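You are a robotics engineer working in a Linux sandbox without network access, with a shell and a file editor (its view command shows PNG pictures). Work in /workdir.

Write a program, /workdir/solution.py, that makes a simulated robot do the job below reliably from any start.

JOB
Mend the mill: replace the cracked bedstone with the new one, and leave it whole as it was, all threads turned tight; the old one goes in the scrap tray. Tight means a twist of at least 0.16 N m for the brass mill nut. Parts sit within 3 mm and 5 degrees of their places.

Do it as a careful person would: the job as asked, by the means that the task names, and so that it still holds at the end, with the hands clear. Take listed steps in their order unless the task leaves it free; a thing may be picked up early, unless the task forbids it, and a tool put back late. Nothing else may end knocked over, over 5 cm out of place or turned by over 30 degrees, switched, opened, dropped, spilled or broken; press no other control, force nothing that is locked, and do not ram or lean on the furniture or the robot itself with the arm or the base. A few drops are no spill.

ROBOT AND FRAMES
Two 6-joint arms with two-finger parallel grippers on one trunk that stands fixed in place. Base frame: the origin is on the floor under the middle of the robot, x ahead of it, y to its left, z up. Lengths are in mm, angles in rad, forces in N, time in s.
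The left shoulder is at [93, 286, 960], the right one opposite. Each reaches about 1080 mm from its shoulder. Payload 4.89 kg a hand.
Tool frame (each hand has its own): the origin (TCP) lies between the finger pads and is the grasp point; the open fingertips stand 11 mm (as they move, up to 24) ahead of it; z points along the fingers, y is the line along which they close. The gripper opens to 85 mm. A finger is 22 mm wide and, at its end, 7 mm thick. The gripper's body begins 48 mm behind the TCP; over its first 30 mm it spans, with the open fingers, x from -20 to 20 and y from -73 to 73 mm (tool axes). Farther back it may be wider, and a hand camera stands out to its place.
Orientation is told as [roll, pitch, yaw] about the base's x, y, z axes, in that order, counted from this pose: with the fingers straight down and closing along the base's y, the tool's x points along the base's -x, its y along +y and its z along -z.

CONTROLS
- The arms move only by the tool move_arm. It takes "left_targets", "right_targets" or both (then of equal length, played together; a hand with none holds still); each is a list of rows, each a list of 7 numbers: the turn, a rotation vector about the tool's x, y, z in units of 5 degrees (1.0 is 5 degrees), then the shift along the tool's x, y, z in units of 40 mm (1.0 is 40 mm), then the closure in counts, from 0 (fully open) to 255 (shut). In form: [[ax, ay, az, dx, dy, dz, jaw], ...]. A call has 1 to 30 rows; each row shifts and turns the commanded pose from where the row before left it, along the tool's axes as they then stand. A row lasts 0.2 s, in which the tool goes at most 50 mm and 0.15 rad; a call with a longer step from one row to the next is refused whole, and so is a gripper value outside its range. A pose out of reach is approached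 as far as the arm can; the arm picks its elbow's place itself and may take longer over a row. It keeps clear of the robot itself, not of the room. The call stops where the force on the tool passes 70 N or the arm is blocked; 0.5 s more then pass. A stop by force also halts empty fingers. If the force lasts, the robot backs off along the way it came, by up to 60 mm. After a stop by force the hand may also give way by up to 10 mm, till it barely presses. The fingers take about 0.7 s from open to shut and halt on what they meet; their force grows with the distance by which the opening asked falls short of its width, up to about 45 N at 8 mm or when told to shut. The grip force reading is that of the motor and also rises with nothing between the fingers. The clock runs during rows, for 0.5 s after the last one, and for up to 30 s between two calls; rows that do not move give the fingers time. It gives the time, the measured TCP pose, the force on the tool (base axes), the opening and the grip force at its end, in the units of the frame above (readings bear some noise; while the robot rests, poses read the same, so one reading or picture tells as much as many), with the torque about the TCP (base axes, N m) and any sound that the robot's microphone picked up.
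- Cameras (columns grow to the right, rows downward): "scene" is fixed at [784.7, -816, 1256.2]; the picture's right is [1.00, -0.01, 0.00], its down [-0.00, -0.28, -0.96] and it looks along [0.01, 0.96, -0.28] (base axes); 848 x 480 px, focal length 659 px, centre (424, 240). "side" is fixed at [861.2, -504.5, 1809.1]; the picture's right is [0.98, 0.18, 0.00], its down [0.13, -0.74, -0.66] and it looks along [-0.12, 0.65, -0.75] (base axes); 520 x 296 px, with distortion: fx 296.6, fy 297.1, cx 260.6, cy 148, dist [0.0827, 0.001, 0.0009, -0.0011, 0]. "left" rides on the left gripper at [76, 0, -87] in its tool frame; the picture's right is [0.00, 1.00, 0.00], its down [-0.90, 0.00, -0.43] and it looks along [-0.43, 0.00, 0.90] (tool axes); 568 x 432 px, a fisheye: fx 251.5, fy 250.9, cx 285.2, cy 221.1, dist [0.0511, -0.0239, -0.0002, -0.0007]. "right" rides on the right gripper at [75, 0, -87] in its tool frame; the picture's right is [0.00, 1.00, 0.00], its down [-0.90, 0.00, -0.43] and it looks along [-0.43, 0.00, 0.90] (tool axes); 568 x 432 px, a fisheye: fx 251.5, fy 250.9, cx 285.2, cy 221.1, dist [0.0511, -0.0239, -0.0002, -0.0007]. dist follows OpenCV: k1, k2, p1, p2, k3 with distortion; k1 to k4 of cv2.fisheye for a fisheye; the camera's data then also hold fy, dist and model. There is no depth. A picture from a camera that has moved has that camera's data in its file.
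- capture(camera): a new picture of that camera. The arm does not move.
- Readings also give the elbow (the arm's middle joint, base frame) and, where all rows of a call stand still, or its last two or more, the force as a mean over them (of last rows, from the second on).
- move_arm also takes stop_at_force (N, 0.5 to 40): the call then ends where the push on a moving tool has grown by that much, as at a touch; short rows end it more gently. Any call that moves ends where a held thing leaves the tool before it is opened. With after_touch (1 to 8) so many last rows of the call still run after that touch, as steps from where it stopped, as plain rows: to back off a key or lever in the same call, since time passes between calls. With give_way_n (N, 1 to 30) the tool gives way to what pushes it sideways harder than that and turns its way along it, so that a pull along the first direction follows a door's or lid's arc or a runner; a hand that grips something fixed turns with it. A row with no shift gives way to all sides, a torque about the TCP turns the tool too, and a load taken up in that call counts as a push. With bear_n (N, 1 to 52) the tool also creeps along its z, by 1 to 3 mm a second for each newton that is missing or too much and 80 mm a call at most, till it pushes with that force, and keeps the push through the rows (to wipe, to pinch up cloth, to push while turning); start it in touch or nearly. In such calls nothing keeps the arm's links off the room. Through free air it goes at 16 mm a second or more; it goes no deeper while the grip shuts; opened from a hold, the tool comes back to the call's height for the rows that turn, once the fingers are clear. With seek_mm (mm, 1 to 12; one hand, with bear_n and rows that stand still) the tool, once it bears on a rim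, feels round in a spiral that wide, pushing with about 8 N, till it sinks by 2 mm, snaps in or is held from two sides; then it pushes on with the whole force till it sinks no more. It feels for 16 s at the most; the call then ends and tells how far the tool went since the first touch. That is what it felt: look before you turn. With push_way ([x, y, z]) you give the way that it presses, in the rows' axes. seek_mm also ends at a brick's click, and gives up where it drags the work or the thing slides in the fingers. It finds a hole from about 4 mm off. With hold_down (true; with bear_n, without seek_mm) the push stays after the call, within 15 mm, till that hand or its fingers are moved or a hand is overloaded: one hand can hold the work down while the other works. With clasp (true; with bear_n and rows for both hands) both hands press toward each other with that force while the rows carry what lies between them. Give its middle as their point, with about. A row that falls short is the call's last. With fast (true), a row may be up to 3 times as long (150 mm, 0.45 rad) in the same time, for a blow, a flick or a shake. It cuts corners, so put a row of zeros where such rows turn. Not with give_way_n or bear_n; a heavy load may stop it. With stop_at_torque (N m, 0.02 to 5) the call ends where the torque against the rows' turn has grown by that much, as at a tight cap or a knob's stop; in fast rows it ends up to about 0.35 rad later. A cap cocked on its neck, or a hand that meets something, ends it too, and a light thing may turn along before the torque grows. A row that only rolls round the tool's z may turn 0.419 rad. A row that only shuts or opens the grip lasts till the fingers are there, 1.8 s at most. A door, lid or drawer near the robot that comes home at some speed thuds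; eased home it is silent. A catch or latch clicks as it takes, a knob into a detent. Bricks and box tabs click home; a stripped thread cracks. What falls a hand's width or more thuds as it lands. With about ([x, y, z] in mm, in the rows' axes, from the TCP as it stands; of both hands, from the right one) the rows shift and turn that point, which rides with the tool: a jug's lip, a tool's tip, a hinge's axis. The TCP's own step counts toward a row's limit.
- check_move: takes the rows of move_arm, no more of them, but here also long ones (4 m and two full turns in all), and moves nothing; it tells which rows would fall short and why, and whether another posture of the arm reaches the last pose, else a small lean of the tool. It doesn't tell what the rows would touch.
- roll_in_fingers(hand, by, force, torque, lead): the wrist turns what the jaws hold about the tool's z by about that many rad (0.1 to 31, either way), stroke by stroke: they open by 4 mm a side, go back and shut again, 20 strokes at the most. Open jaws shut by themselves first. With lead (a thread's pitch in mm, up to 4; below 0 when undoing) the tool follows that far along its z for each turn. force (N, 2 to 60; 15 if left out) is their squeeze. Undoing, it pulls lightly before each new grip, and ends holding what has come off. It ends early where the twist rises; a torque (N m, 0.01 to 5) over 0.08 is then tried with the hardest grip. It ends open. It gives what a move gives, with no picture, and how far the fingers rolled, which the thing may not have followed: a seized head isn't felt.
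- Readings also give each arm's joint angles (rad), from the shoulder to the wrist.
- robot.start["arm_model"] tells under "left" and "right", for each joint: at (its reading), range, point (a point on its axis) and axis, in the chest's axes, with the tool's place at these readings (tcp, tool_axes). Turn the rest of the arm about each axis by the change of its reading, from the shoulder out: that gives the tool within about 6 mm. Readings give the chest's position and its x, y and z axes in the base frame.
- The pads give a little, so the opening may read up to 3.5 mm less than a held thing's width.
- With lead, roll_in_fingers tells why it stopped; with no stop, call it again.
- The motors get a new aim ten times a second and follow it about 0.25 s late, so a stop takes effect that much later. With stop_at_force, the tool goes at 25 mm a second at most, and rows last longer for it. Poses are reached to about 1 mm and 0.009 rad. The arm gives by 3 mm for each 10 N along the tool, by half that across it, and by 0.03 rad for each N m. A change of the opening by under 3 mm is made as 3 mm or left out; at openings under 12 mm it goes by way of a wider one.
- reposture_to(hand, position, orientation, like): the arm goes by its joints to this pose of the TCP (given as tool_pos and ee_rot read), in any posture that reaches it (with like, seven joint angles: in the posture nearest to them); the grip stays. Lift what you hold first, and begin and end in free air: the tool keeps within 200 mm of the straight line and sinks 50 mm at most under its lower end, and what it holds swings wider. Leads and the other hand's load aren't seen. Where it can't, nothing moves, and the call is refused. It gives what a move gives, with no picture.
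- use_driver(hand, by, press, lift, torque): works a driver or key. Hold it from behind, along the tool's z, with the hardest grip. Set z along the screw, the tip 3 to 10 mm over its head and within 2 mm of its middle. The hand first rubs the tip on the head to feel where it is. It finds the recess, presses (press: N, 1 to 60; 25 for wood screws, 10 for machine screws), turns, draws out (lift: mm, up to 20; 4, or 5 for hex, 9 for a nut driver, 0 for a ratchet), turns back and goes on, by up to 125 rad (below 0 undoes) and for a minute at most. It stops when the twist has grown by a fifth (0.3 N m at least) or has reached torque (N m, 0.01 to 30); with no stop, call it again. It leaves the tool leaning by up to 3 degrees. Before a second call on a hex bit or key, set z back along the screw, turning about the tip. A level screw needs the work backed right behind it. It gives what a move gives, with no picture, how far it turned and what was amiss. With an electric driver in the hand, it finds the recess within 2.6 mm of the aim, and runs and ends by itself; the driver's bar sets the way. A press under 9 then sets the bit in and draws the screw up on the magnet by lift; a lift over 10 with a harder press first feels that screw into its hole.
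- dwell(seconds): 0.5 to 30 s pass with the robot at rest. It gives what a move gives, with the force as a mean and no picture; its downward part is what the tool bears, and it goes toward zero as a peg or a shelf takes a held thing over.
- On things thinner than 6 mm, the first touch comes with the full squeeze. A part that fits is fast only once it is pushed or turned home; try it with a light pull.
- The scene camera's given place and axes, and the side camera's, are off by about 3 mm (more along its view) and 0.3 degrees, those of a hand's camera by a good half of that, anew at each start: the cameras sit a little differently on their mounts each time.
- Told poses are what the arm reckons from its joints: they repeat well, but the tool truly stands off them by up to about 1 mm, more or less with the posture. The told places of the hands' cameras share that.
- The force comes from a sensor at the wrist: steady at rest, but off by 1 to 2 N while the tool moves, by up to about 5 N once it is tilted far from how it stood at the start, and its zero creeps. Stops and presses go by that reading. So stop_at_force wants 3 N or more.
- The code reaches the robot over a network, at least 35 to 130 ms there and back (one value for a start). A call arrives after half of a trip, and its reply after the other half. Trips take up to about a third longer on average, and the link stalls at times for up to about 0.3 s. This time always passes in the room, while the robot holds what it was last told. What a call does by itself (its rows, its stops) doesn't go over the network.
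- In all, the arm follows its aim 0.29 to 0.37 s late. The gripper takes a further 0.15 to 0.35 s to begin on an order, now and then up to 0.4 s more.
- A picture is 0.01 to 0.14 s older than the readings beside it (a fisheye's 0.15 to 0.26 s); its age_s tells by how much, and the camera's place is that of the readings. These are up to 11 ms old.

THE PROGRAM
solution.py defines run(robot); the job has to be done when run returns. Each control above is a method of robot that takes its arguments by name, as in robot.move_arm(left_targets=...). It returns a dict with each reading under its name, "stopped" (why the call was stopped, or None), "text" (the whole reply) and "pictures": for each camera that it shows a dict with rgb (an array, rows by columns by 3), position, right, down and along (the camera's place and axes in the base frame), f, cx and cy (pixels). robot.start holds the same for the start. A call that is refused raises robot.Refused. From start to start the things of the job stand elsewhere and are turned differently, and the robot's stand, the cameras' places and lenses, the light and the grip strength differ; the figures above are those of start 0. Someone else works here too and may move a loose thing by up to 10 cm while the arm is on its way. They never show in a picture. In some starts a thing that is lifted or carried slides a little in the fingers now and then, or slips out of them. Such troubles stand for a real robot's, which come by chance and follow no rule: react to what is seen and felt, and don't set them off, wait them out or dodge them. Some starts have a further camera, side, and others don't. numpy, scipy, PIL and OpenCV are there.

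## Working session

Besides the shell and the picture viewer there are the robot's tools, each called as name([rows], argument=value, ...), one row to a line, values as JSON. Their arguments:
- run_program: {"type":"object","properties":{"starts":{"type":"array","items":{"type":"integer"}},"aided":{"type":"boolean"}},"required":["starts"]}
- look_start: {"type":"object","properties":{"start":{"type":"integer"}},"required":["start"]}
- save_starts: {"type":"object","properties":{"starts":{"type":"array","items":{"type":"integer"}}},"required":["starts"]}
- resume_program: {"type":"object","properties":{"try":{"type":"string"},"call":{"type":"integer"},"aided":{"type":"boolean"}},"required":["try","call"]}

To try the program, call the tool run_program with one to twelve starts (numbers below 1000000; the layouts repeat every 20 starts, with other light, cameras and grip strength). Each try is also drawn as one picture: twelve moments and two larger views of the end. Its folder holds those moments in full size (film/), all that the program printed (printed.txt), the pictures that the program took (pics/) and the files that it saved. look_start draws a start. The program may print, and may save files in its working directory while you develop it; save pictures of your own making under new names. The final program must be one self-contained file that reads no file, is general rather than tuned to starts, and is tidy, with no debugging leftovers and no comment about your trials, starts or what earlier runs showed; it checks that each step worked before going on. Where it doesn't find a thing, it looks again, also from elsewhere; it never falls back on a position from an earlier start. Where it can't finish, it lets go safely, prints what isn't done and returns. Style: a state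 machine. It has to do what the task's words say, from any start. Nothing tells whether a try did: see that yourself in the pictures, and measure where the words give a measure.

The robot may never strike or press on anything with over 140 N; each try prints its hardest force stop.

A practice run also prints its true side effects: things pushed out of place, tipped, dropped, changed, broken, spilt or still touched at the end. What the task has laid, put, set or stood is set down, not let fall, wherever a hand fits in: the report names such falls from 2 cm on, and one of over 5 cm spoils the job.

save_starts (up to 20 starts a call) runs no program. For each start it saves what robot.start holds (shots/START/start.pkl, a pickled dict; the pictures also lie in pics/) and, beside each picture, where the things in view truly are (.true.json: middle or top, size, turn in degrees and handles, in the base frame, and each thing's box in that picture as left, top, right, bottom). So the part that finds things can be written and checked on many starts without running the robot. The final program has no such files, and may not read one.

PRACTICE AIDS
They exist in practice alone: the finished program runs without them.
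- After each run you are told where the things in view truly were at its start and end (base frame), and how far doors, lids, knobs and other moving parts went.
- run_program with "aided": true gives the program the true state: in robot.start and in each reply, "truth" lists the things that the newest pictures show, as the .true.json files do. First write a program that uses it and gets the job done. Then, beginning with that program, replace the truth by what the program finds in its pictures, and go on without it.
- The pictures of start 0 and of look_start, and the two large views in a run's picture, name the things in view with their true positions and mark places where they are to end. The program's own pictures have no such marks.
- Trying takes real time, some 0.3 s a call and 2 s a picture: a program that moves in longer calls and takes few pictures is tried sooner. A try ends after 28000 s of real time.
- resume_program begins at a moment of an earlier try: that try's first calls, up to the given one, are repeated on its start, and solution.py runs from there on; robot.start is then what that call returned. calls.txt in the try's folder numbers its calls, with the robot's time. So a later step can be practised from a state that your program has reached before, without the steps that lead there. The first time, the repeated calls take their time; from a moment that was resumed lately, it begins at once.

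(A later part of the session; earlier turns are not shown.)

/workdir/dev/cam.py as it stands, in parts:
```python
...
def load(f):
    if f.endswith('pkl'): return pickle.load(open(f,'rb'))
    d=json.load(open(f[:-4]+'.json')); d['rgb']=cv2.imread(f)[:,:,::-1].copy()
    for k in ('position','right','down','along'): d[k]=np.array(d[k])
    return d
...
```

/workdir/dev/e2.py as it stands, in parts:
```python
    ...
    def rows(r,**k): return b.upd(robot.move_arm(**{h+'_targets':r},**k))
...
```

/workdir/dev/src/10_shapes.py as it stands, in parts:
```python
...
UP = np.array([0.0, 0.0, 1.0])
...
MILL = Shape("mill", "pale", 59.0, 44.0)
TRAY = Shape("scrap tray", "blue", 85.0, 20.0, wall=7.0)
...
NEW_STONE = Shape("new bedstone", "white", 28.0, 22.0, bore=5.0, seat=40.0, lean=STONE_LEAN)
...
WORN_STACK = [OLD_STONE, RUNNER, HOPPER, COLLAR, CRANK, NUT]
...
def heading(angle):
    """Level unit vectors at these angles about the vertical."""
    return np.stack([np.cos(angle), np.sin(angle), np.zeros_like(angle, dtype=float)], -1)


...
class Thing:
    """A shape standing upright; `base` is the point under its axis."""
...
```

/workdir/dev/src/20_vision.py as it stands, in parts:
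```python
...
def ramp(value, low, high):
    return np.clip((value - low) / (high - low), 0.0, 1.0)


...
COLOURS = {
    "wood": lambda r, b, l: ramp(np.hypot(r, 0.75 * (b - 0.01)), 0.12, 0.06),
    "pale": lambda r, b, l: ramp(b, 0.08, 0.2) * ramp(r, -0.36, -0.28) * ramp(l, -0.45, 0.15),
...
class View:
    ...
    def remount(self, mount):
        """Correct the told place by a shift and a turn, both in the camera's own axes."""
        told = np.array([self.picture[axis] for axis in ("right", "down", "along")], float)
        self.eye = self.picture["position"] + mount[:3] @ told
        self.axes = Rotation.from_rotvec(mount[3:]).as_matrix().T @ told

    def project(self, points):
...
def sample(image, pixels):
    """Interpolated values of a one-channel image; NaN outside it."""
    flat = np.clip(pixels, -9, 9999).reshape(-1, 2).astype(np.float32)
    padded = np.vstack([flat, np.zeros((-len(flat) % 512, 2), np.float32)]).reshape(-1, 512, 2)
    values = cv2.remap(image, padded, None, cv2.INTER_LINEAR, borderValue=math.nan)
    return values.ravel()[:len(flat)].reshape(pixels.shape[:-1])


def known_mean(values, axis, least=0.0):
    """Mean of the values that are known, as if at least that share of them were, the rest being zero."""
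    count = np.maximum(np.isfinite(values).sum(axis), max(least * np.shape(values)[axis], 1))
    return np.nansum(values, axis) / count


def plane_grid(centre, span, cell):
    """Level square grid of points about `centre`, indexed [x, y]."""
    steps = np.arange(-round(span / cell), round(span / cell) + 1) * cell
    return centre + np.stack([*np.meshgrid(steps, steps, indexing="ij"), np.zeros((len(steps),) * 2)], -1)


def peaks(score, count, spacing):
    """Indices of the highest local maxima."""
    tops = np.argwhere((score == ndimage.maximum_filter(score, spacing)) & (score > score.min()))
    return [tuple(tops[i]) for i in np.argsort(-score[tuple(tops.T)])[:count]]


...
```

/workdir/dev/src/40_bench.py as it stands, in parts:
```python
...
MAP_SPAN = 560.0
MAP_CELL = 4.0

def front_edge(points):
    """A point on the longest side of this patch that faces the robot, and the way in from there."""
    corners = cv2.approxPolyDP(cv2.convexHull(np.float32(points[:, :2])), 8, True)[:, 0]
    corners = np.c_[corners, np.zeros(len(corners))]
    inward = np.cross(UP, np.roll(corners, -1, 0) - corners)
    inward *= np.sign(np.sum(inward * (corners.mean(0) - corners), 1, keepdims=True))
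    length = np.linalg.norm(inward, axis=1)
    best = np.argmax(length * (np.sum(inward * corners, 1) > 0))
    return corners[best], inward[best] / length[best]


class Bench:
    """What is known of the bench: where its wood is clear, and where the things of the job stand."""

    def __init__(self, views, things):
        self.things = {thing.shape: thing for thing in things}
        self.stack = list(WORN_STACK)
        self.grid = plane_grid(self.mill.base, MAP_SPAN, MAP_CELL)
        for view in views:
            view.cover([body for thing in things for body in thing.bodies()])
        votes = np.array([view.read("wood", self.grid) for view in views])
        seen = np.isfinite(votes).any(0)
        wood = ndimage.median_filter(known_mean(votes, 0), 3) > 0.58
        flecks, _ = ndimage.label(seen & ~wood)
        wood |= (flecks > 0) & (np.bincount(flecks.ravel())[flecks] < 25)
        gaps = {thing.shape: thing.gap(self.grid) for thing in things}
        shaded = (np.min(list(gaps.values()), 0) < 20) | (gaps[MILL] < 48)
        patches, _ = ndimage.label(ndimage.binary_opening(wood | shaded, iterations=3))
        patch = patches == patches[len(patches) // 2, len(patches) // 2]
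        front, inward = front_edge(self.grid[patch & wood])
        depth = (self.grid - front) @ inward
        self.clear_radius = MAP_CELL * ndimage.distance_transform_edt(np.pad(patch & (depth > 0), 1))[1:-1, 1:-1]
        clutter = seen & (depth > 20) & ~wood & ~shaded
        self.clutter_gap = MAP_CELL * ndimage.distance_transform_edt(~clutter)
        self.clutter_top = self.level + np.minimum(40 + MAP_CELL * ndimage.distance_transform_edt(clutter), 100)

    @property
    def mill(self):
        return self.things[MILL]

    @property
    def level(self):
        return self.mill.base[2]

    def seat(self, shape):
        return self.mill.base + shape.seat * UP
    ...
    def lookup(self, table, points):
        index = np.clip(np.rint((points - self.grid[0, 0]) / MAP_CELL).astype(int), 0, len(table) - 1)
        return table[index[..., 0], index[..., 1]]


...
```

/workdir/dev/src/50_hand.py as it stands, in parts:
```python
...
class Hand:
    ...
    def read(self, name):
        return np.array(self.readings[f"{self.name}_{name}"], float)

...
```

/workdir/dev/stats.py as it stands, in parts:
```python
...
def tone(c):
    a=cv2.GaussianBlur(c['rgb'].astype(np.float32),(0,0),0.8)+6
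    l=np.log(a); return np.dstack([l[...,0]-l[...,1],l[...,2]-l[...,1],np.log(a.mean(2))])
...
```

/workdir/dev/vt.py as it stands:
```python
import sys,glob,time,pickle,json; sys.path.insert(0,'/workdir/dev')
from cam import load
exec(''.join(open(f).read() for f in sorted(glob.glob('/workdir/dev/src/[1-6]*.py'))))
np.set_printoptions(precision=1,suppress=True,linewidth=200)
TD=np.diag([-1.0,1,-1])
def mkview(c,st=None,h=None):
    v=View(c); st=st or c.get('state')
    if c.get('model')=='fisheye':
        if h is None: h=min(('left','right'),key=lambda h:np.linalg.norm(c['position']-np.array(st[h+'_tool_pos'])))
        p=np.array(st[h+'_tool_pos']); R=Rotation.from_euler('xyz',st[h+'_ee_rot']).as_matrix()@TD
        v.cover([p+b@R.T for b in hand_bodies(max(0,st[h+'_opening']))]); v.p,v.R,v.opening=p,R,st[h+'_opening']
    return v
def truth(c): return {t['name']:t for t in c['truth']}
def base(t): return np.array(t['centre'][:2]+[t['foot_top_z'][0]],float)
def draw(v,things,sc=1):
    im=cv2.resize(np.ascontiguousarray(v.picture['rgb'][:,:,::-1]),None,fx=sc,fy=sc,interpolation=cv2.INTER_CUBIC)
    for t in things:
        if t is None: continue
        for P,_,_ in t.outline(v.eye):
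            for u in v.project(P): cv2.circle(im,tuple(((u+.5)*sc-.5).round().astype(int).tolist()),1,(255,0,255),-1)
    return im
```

```bash
cd /workdir && cat >> dev/vt.py <<'EOF'
def caps(run):
    """[(call number, state name, picture dict with state+truth, last state entry)] of a run"""
    r=sorted(glob.glob('/workdir/runs/%s*'%run))[0]; L=pickle.load(open(r+'/log.pkl','rb'))
    fs=[f for f in sorted(glob.glob(r+'/pics/*.png'),key=lambda f:int(f.split('/')[-1].split('_')[0])) if '/000_' not in f]; out=[]; n=0; se=None
    for e in L:
        if e['kind']!='call': se=e; continue
        n+=1
        if e['name']=='capture':
            c=load(fs[len(out)]); c['state']=e['reply']; c['truth']=e['reply'].get('truth') or []; c['hand']=e['args']['camera']; c['file']=fs[len(out)]; out.append((n,se['name'],c,se))
    return out,L
EOF
cat > dev/t5.py <<'EOF'
from vt import *
ims=[]
for run in sys.argv[1:]:
    C,L=caps(run); se=[e for e in L if e['kind']=='state' and e['name']=='choose'][0]
    vs=[mkview(c,h=c['hand']) for n,s,c,_ in C[:5]]; del vs[1]
    for v in vs: v.remount(se['mounts'][se['hand']])
    SH={s.name:s for s in [MILL,TRAY,NEW_STONE,*WORN_STACK]}
    things=[Thing(SH[k],*v) for k,v in se['things'].items()]
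    B=Bench(vs,things)
    g=plane_grid(B.mill.base,MAP_SPAN,2.0)
    l=np.array([np.where(np.isfinite(v.read('wood',g)),sample(np.ascontiguousarray(v.tone[...,2]),v.project(g)),np.nan) for v in vs])
    lm=known_mean(l,0)
    a=np.uint8(np.clip(128+lm*160,0,255)).T
    im=np.uint8(np.dstack([np.clip(B.clear_radius*3,0,200)+40*(B.clear_radius>0)]*2+[np.clip(B.clear_radius*3,0,100)+150*(B.clutter_gap==0)]))
    im=cv2.resize(np.ascontiguousarray(im.transpose(1,0,2)),a.shape[::-1],interpolation=cv2.INTER_NEAREST)
    ims.append(np.vstack([np.dstack([a]*3)[60:-60,180:-80],im[60:-60,180:-80]]))
cv2.imwrite('/workdir/v/m.png',np.hstack(ims))
EOF
cd dev && python3 t5.py 006_start41 006_start44 006_start43 006_start48 006_start52
```

```text
Traceback (most recent call last):
  File "/workdir/dev/t5.py", line 5, in <module>
    vs=[mkview(c,h=c['hand']) for n,s,c,_ in C[:5]]; del vs[1]
        ~~~~~~^^^^^^^^^^^^^^^
  File "/workdir/dev/vt.py", line 10, in mkview
    p=np.array(st[h+'_tool_pos']); R=Rotation.from_euler('xyz',st[h+'_ee_rot']).as_matrix()@TD
               ~~^^^^^^^^^^^^^^^
KeyError: 'left_tool_pos'
```

View /workdir/v/m.png

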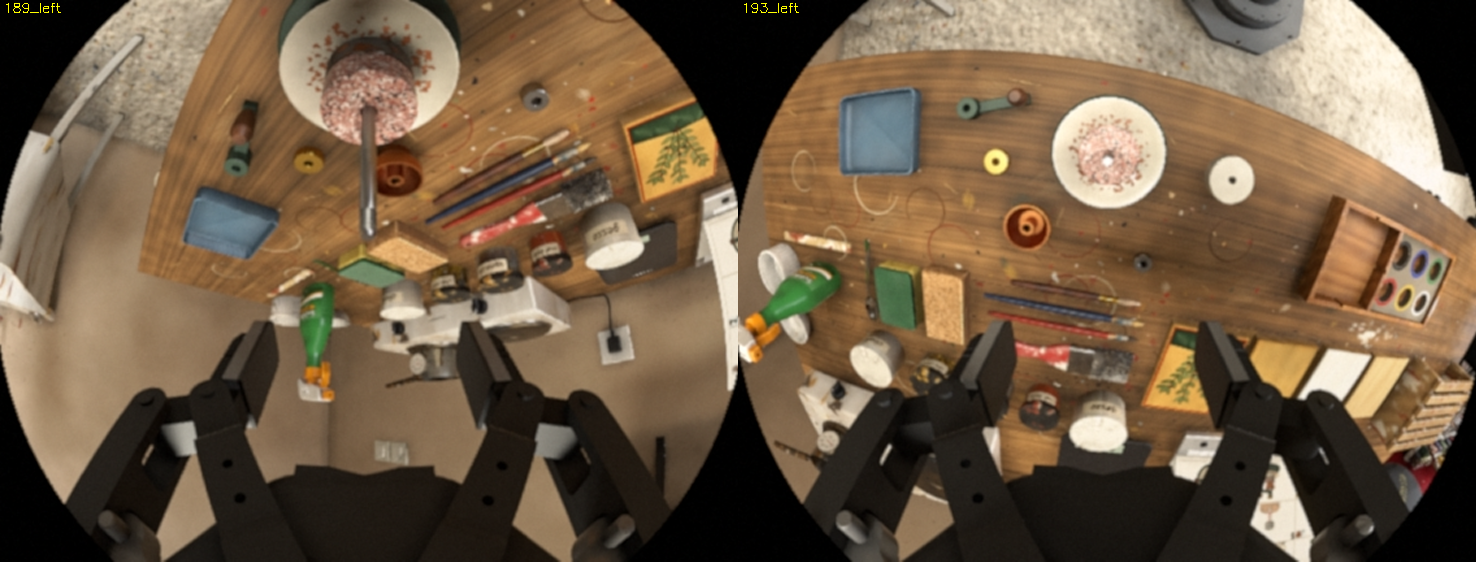

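```bash
cd /workdir/dev && python3 - <<'EOF'
s=open('vt.py').read()
s=s.replace("        if e['name']=='capture':","        if e['name']!='capture': last=e['reply']\n        else:").replace("c['state']=e['reply'];","c['state']=last;")
open('vt.py','w').write(s)
EOF
python3 t5.py 006_start41 006_start44 006_start43 006_start48 006_start52 && echo ok
```

```text
ok
```

View /workdir/v/m.png

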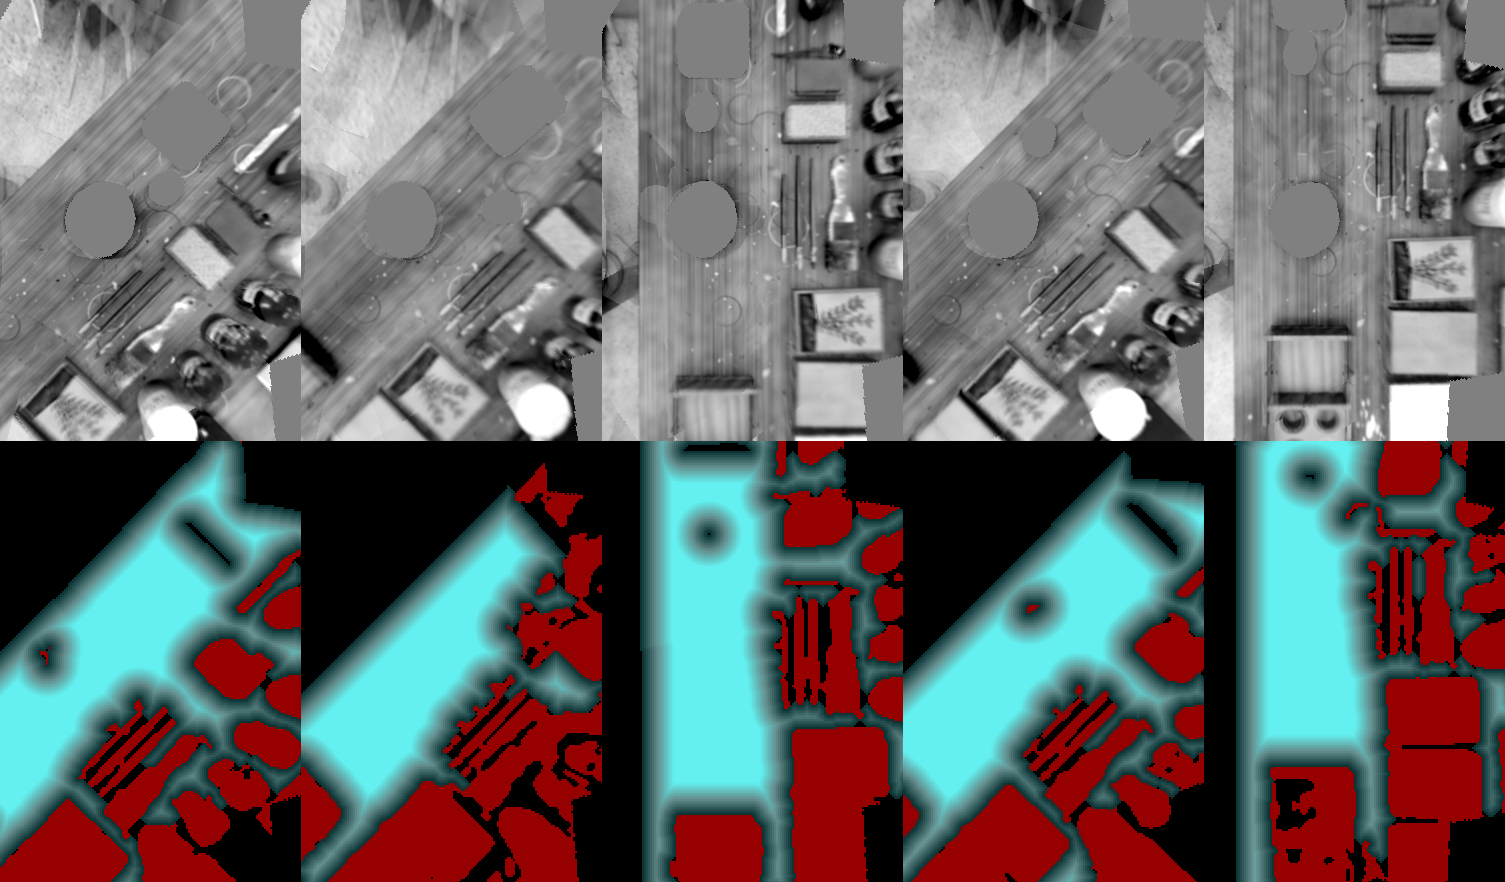

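```bash
cd /workdir/dev && python3 - <<'EOF'
s=open('src/20_vision.py').read()
s=s.replace('''ramp(np.hypot(r, 0.75 * (b - 0.01)), 0.12, 0.06),''','''ramp(np.hypot(r, 0.75 * (b - 0.01)), 0.12, 0.06) * ramp(l, 0.48, 0.3),''')
open('src/20_vision.py','w').write(s)
s=open('src/40_bench.py').read()
a=s.index('def front_edge'); b=s.index('class Bench')
s=s[:a]+s[b:]
s=s.replace('''        front, inward = front_edge(self.grid[patch & wood])
        depth = (self.grid - front) @ inward
''','''        depth = self.depth_from_front(wood)
''')
s=s.replace('''    @property
    def mill(self):''','''    def depth_from_front(self, wood):
        """How far each cell lies behind the front edge: the line before the mill where the wood begins."""
        angles, depths = np.radians(np.arange(-90.0, 91.0)), np.arange(-280, -40, MAP_CELL)
        inward, along = heading(angles[:, None, None]), heading(angles[:, None, None] + math.pi / 2)
        lines = self.mill.base + depths[:, None, None] * inward + np.linspace(-300, 300, 61)[:, None] * along
        rise = ndimage.gaussian_filter1d(self.lookup(wood, lines).mean(-1), 2.0, axis=1, order=1)
        angle, depth = peaks(rise, 1, 3)[0]
        return (self.grid - self.mill.base) @ heading(angles[angle]) - depths[depth]

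    @property
    def mill(self):''')
open('src/40_bench.py','w').write(s)
EOF
cat > t5.py <<'EOF'
from vt import *
ims=[]
SH={s.name:s for s in [MILL,TRAY,NEW_STONE,*WORN_STACK]}
def benches():
  for r in sorted(glob.glob('/workdir/runs/004_*')):
    cs=[load(f'{r}/{n}.pkl') for n in 'ACDE']; vs=[mkview(c) for c in cs]; th={}
    for c in cs: th.update(truth(c))
    m=base(th['green mill']); y=np.radians(th['green crank']['yaw'])
    tray=Thing(TRAY,np.array(th['scrap']['top'][:2]+[800.]),np.radians(th['scrap']['yaw']))
    yield Bench(vs,[Thing(MILL,m),tray,Thing(NEW_STONE,base(th['bedstone']))]+[Thing(s,m+s.seat*UP,y) for s in WORN_STACK])
  for k in range(41,53):
    C,L=caps('006_start%d'%k); se=[e for e in L if e['kind']=='state' and e['name']=='choose'][0]
    vs=[mkview(c,h=c['hand']) for n,s,c,_ in C[:5]]; del vs[1]
    for v in vs: v.remount(se['mounts'][se['hand']])
    yield Bench(vs,[Thing(SH[k],*v) for k,v in se['things'].items()])
for B in benches():
    im=np.uint8(np.dstack([np.clip(B.clear_radius*3,0,200)+40*(B.clear_radius>0)]*2+[np.clip(B.clear_radius*3,0,100)+150*(B.clutter_gap==0)]))
    ims.append(np.ascontiguousarray(im.transpose(1,0,2))[::-1][15:-15,30:-30])
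cv2.imwrite('/workdir/v/m.png',np.vstack([np.hstack(ims[i:i+6]) for i in range(0,24,6)]))
EOF
python3 t5.py && echo ok
```

```text
ok
```

View /workdir/v/m.png

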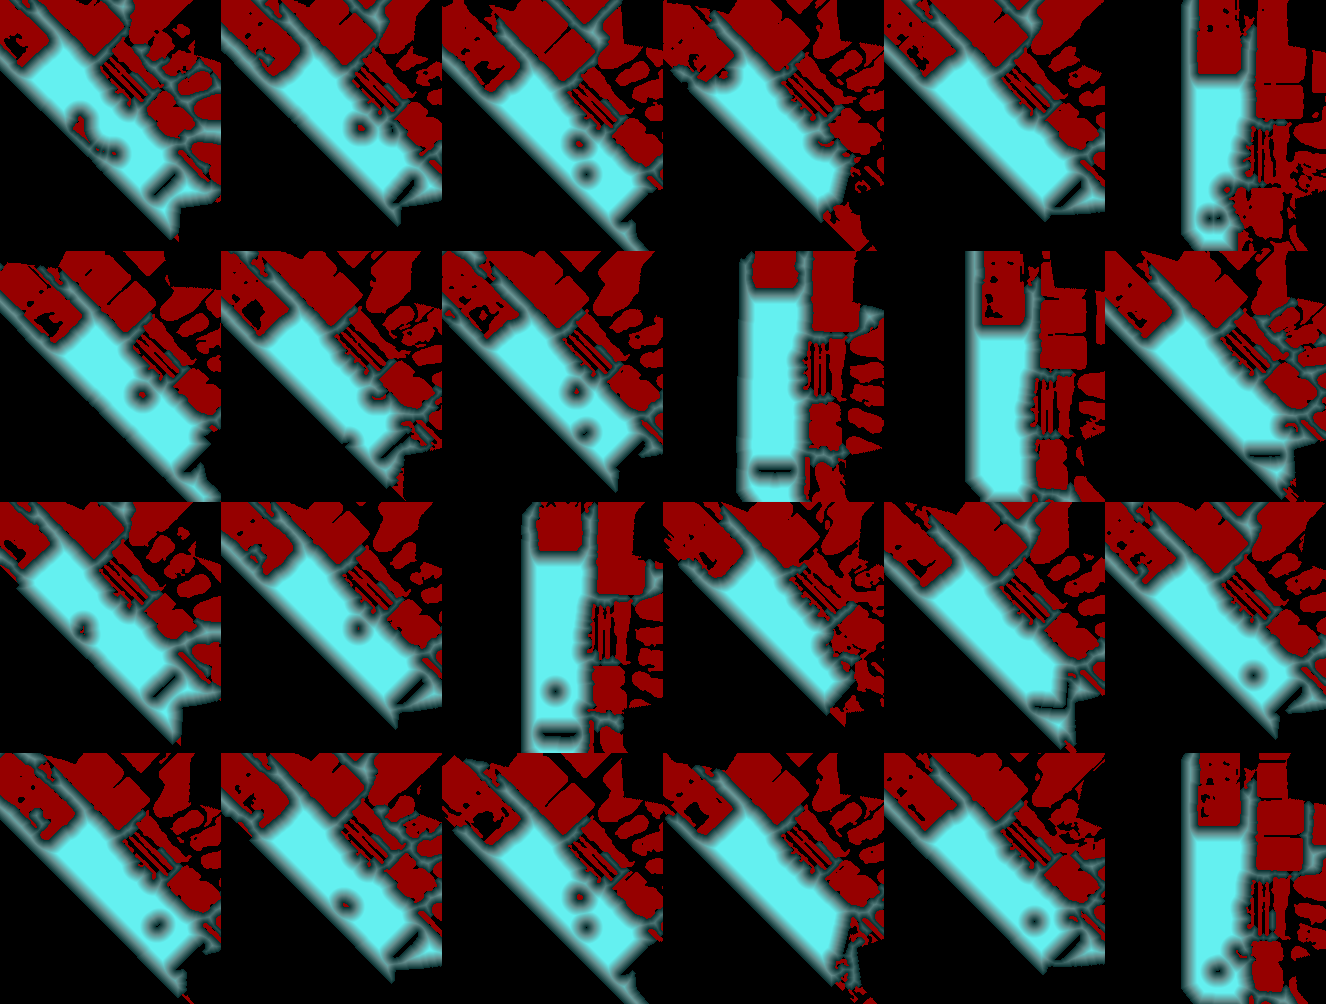

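```bash
cd /workdir/dev && cat > t6.py <<'EOF'
import pickle,glob,numpy as np
from lg import *
for f in sorted(glob.glob('/workdir/runs/006*/log.pkl')):
    L=pickle.load(open(f,'rb')); st=None; o=[]; un=None; prev=None
    for e in L:
        if e['kind']!='call':
            st=e['name']; h=e['hand']
            if st=='unscrew': o.append('|')
            continue
        if st!='unscrew' or e['name']!='move_arm': continue
        r=e['reply']; rows=np.array(e['args'][h+'_targets'])
        if len(rows)>1 and rows[0,2]>0: un=r[h+'_wrist_force'][2]
        if len(rows)==1 and abs(rows[0,5]*40+1.4)<0.05: o.append('%.1f/%.1f'%(un-prev,un-r[h+'_wrist_force'][2]))
        prev=r[h+'_wrist_force'][2]
    print(f.split('/')[-2][-2:],*o)
EOF
python3 t6.py; python3 lg.py 006_start47 'unscrew|lift' 48 60 | cut -c1-150;  python3 lg.py 006_start47 'screw' 308 320 | cut -c1-150
```

```text
41 | 2.3/5.3 3.4/8.5 5.8/8.9 3.8/6.6 2.7/5.1 3.4/6.4 0.1/0.4
42 | -1.3/0.8 | 4.4/7.0 3.5/8.8 2.0/4.6 3.5/9.1 2.8/5.8 1.2/1.6
43 | 1.3/3.9 4.7/7.8 0.0/3.2 0.1/5.0 3.4/5.8 3.4/6.6 0.5/0.2
44 | 3.0/5.7 0.9/3.9 3.6/6.8 3.9/6.0 2.7/6.1 3.0/5.9 0.9/1.5
45 | -0.3/2.1 | 0.4/4.6 3.8/6.5 3.7/5.6 3.7/6.5 4.5/6.9 1.2/1.5
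46 | 0.9/4.5 3.0/5.1 2.9/5.0 4.3/7.8 2.8/4.7 3.2/5.0 0.3/0.6
47 | 2.4/4.5 3.4/5.6 1.6/3.7 -0.4/2.2 | 2.3/4.7 3.2/5.5 1.3/1.8
48 | 3.6/6.4 4.6/7.2 3.7/6.5 2.8/5.6 2.9/5.3 1.9/4.6 1.0/1.0
49 | 2.5/4.6 0.4/2.7 2.8/4.7 3.6/5.8 2.8/5.0 1.1/3.0 0.9/0.5
50 | 2.2/4.3 1.2/3.2 1.5/3.2 1.1/3.3 1.1/3.1 3.0/4.9 0.8/1.2
51 | 2.9/4.7 2.3/3.9 2.8/4.8 3.8/5.4 2.5/4.3 3.8/6.2 0.2/0.4
52 | 0.4/2.6 0.8/3.6 3.6/5.4 0.9/2.5 3.7/6.0 3.6/5.4 0.0/1.1
48 1 750.7,278.3,987.2 a2.74 F -2,4,0 T-0.02 o30.1/30  nut:752,278,966 y-141 t0
49 1 750.7,278.3,987.2 a2.74 F 0,0,0 T0.00 o40.0/0  nut:752,278,966 y-141 t0
50 14 750.8,276.9,987.2 a-2.77 F -0,0,0 T0.00 o40.0/0  nut:752,278,966 y-141 t0
51 1 750.8,277.2,987.3 a-2.77 F -1,1,1 T-0.01 o29.2/27  nut:752,278,966 y-141 t0
52 1 750.8,277.2,987.3 a-2.77 F -1,2,0 T0.01 o29.2/27  nut:752,278,966 y-141 t0
53 14 750.9,278.1,988.5 a2.74 F 1,2,0 T-0.02 o29.2/27  nut:752,278,967 y174 t0
54 1 750.9,278.1,988.5 a2.74 F 2,2,-2 T0.01 o29.2/27  nut:752,278,967 y174 t0
# 55 state lift nut 
55 6F 750.9,278.1,988.6 a2.75 F 2,3,0 T0.02 o29.2/26 stothe force on the tool  nut:752,278,967 y174 t0
56 6F 750.9,278.1,988.6 a2.75 F 1,3,-0 T-0.01 o29.2/26 stothe force on the tool  nut:752,278,967 y174 t0
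57 6F 750.9,278.1,988.7 a2.75 F 2,3,0 T0.03 o29.2/27 stothe force on the tool  nut:752,278,967 y174 t0
58 6F 750.9,278.1,988.7 a2.75 F 1,3,-0 T-0.01 o29.2/27 stothe force on the tool  nut:752,278,967 y174 t0
# 59 trouble lift nut the nut sticks
308 1 752.0,277.8,991.1 a-2.76 F -0,0,0 T0.01 o40.3/0  nut:752,278,963 y5 t0
309 14 752.0,277.7,991.3 a2.74 F -1,-0,0 T0.02 o40.3/0  nut:752,278,963 y5 t0
310 1 752.0,277.7,991.3 a2.74 F -0,0,0 T0.03 o30.1/27  nut:752,278,963 y5 t0
311 1 752.0,277.7,991.3 a2.74 F -1,0,2 T0.02 o30.1/27  nut:752,278,963 y5 t0
312 29T 751.7,277.6,990.9 a0.99 F -0,-0,1 T-0.05 o29.2/26 stothe torque grew by the nut:752,278,963 y-104 t0
313 1 751.7,277.6,990.9 a1.00 F -0,-0,-3 T-0.02 o29.2/26  nut:752,278,963 y-104 t0
314 1 752.0,277.8,991.7 a1.00 F -0,-0,0 T0.01 o39.6/0  nut:752,278,963 y-104 t0
315 3 751.9,277.7,991.8 a-0.01 F -1,0,0 T0.02 o39.6/0  nut:752,278,963 y-104 t0
316 1 752.0,278.0,991.9 a-0.01 F -0,1,0 T0.02 o28.8/26  nut:752,278,963 y-104 t0
317 1 751.9,278.0,992.2 a-0.05 F -0,0,0 T0.22 o28.8/26  nut:752,278,963 y-106 t0
318 1 751.5,277.4,995.3 a-0.12 F -0,-1,1 T0.01 o17.6/0 stothe held thing left th nut:752,278,963 y-108 t0
# 319 trouble screw nut the left hand was stopped: stopped in row 1 (left hand): the held thing left the tool; the commanded pose is now the measured 
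```

```bash
cd /workdir/dev && python3 lg.py 006_start47 'nut' 255 307 | cut -c1-130; python3 lg.py 006_start43 'screw nut' 268 330 | cut -c1-130 | awk 'NR<14 || NR>36'
```

```text
# 255 state approach nut 
255 9 695.4,412.4,898.1 a0.10 F -0,0,0 T0.01 o46.4/0  nut:694,412,808 y-107 t0
256 2 695.5,412.4,897.2 a0.10 F -0,0,0 T0.01 o46.4/0  nut:694,412,808 y-107 t0
257 capture nut:694,412,808 y-107 t0
258 2 692.8,411.8,897.2 a0.10 F -0,0,1 T0.02 o46.4/0  nut:694,412,808 y-107 t0
259 14F 693.0,411.8,828.0 a0.10 F -1,-0,0 T0.03 o46.4/0  nut:694,412,808 y-107 t0
260 2 692.7,411.0,827.4 a0.10 F -0,0,0 T0.02 o46.4/0  nut:694,412,808 y-107 t0
# 261 state grip nut 
261 1 692.8,410.9,827.5 a0.10 F 0,0,1 T0.02 o29.5/27  nut:694,411,808 y-106 t0
# 262 state lift nut 
262 14F 692.3,410.9,897.2 a0.10 F -0,-0,-0 T0.01 o29.5/27  nut:694,411,878 y-106 t0
# 263 state thread_on nut 
263 9 750.7,276.7,1011.5 a-0.01 F -1,-0,-0 T0.01 o29.5/27  nut:752,277,992 y-112 t1
264 2 750.9,276.9,1010.2 a-0.02 F -1,0,-0 T0.01 o29.5/27  nut:752,277,991 y-112 t0
265 capture nut:752,277,991 y-112 t0
266 2F 751.2,277.1,1000.5 a-0.01 F -0,-0,-0 T0.03 o29.5/27  nut:753,277,981 y-112 t0
267 11F 751.0,278.0,990.1 a-0.01 F -4,1,-0 T0.03 o29.5/27 stothe force on the tool  nut:752,278,971 y-111 t0
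# 268 state screw nut 
268 1 751.0,278.0,990.1 a-0.01 F -4,2,-1 T0.01 o29.5/27  nut:752,278,971 y-111 t0
269 15T 752.4,278.2,989.4 a-2.76 F 1,2,-2 T0.05 o29.2/26  nut:752,278,970 y94 t0
270 1 752.4,278.2,989.4 a-2.76 F 1,2,-3 T0.05 o29.2/26  nut:752,278,970 y94 t0
271 1 752.4,278.2,989.4 a-2.76 F -1,-0,0 T0.02 o40.3/0  nut:752,278,970 y94 t0
272 14 751.9,277.2,990.9 a2.73 F -1,-0,0 T0.02 o40.3/0  nut:752,278,970 y94 t0
273 1 752.5,277.6,991.0 a2.73 F 1,2,0 T0.02 o30.1/31  nut:752,278,970 y94 t0
274 1 752.5,277.6,991.0 a2.73 F 0,2,0 T0.02 o30.1/30  nut:752,278,970 y94 t0
275 1 752.5,277.7,991.0 a2.73 F -1,0,3 T0.02 o30.1/30  nut:752,278,970 y94 t0
276 29T 752.3,278.0,990.0 a-2.76 F 1,3,0 T0.05 o30.1/31  nut:752,278,969 y139 t0
277 1 752.3,278.1,990.0 a-2.76 F 1,2,0 T0.05 o30.1/31  nut:752,278,969 y139 t0
278 1 751.9,277.8,991.1 a-2.77 F -1,-0,0 T0.01 o40.0/0  nut:752,278,969 y139 t0
279 14 752.0,277.7,991.1 a2.74 F -0,0,1 T0.02 o40.0/0  nut:752,278,969 y139 t0
280 1 752.1,277.9,991.2 a2.74 F -0,1,1 T0.02 o29.2/27  nut:752,278,969 y139 t0
281 1 752.1,277.9,991.2 a2.74 F -0,0,3 T0.02 o29.2/26  nut:752,278,969 y139 t0
282 29T 752.3,278.1,990.2 a-2.75 F -0,0,0 T0.05 o29.2/27  nut:752,278,968 y-175 t0
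283 1 752.3,278.1,990.2 a-2.75 F -0,0,-2 T0.00 o29.2/26  nut:752,278,968 y-175 t0
284 1 752.2,277.9,991.2 a-2.76 F -1,-0,-0 T0.02 o40.3/0  nut:752,278,968 y-175 t0
285 14 752.0,277.6,991.3 a2.75 F -0,0,0 T0.01 o40.3/0  nut:752,278,968 y-175 t0
286 1 752.1,277.8,991.5 a2.75 F 0,1,0 T0.00 o30.1/31  nut:752,278,968 y-175 t0
287 1 752.1,277.9,991.5 a2.75 F -0,0,3 T0.01 o30.1/30  nut:752,278,968 y-175 t0
288 29T 752.1,277.9,990.6 a-2.76 F -0,-0,0 T0.05 o30.1/31  nut:752,278,967 y-131 t0
289 1 752.1,277.9,990.6 a-2.76 F -1,-0,-2 T0.01 o30.1/30  nut:752,278,967 y-131 t0
290 1 752.4,277.9,991.5 a-2.77 F -1,0,0 T0.01 o40.0/0  nut:752,278,967 y-131 t0
291 14 752.2,277.7,991.4 a2.74 F -0,0,0 T0.01 o40.0/0  nut:752,278,967 y-131 t0
292 1 752.1,277.9,991.4 a2.74 F -0,0,0 T0.01 o29.2/27  nut:752,278,967 y-131 t0
293 1 752.1,277.9,991.4 a2.74 F -0,0,3 T0.00 o29.2/27  nut:752,278,967 y-131 t0
294 29T 752.0,277.8,990.2 a-2.76 F -0,-0,0 T0.03 o29.2/26  nut:752,278,966 y-85 t0
295 1 752.0,277.8,990.2 a-2.76 F -0,-0,-2 T0.00 o29.2/26  nut:752,278,966 y-85 t0
296 1 752.1,277.8,991.4 a-2.76 F -0,-0,0 T0.01 o40.3/0  nut:752,278,966 y-85 t0
297 14 752.1,277.8,991.1 a2.74 F -1,-0,0 T0.01 o40.3/0  nut:752,278,966 y-85 t0
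298 1 752.1,277.9,991.1 a2.74 F -1,-0,0 T0.02 o30.1/31  nut:752,278,966 y-85 t0
299 1 752.1,277.9,991.1 a2.74 F -1,-0,0 T0.02 o30.1/30  nut:752,278,966 y-85 t0
300 29T 752.1,277.9,989.8 a-2.77 F -1,0,0 T0.01 o30.1/30  nut:752,278,965 y-40 t0
301 1 752.1,277.9,989.8 a-2.77 F -1,-0,-2 T0.01 o30.1/30  nut:752,278,965 y-40 t0
302 1 752.1,277.9,990.8 a-2.77 F -0,-0,0 T0.02 o40.0/0  nut:752,278,964 y-40 t0
303 14 752.2,277.8,991.0 a2.74 F -1,0,0 T0.02 o40.0/0  nut:752,278,964 y-40 t0
304 1 752.2,277.9,991.0 a2.74 F -0,0,0 T0.00 o29.2/27  nut:752,278,964 y-40 t0
305 1 752.2,277.9,991.0 a2.74 F -0,0,3 T0.00 o29.2/27  nut:752,278,964 y-40 t0
306 29T 752.2,278.1,989.9 a-2.76 F -0,-0,1 T0.04 o29.2/27  nut:752,278,963 y5 t0
307 1 752.2,278.1,990.0 a-2.76 F -0,-0,-2 T0.02 o29.2/26  nut:752,278,963 y5 t0
268 29T 559.1,-308.1,988.5 a-2.79 F -1,0,2 T0.00 o29.2/32  nut:559,-308,968 y96 t0
269 1 559.1,-308.1,988.5 a-2.79 F 0,0,2 T0.00 o29.2/32  nut:559,-308,968 y96 t0
270 1 559.1,-308.0,989.3 a-2.79 F -1,-0,1 T-0.01 o40.3/0  nut:559,-308,968 y96 t0
271 14 559.4,-308.0,989.6 a2.71 F -0,0,1 T-0.01 o40.3/0  nut:559,-308,968 y96 t0
272 1 559.1,-308.1,989.6 a2.71 F -1,0,1 T0.01 o30.0/33  nut:559,-308,968 y96 t0
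273 1 559.1,-308.1,989.5 a2.71 F -1,-0,4 T0.00 o30.0/33  nut:559,-308,968 y96 t0
274 29T 559.0,-308.2,988.8 a-2.79 F -0,-1,2 T0.02 o30.0/33  nut:559,-308,967 y141 t0
275 1 559.0,-308.2,988.8 a-2.79 F -0,-0,-1 T-0.01 o30.0/33  nut:559,-308,967 y141 t0
276 1 559.0,-308.1,989.7 a-2.79 F 0,0,1 T0.00 o39.9/0  nut:559,-308,967 y141 t0
277 14 559.0,-308.4,989.5 a2.70 F 0,-1,1 T0.00 o39.9/0  nut:559,-308,967 y141 t0
278 1 558.8,-308.2,989.6 a2.70 F 0,1,1 T0.00 o29.2/31  nut:559,-308,967 y141 t0
279 1 558.8,-308.2,989.6 a2.70 F -0,0,4 T0.00 o29.2/31  nut:559,-308,967 y141 t0
280 29T 559.0,-308.2,988.4 a-2.79 F 0,-1,2 T0.02 o29.2/31  nut:559,-308,966 y-174 t0
304 1 558.6,-308.4,990.5 a-0.14 F -0,0,2 T0.17 o29.6/33  nut:559,-308,963 y177 t0
305 1 558.5,-308.4,990.5 a-0.19 F -0,0,2 T0.20 o29.6/34  nut:559,-308,963 y174 t0
306 1 558.6,-308.4,990.5 a-0.25 F 0,-0,1 T0.16 o29.6/33  nut:559,-308,963 y174 t0
307 1 558.6,-308.5,990.5 a-0.29 F 0,0,2 T0.05 o29.6/32  nut:559,-308,963 y174 t0
308 1 558.6,-308.5,990.5 a-0.34 F -0,0,1 T0.16 o29.2/32  nut:559,-308,963 y173 t0
309 1 558.7,-308.5,990.5 a-0.39 F -1,-0,3 T0.24 o28.8/31  nut:559,-308,963 y172 t0
310 1 558.6,-308.5,990.5 a-0.45 F -0,-0,1 T0.27 o28.8/32  nut:559,-308,963 y169 t0
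311 1 558.6,-308.5,990.5 a-0.46 F -0,-0,1 T0.00 o46.4/0  nut:559,-308,963 y169 t0
312 1 558.4,-308.6,1032.4 a-0.46 F 0,0,0 T-0.01 o46.4/0  nut:559,-308,963 y169 t0
```

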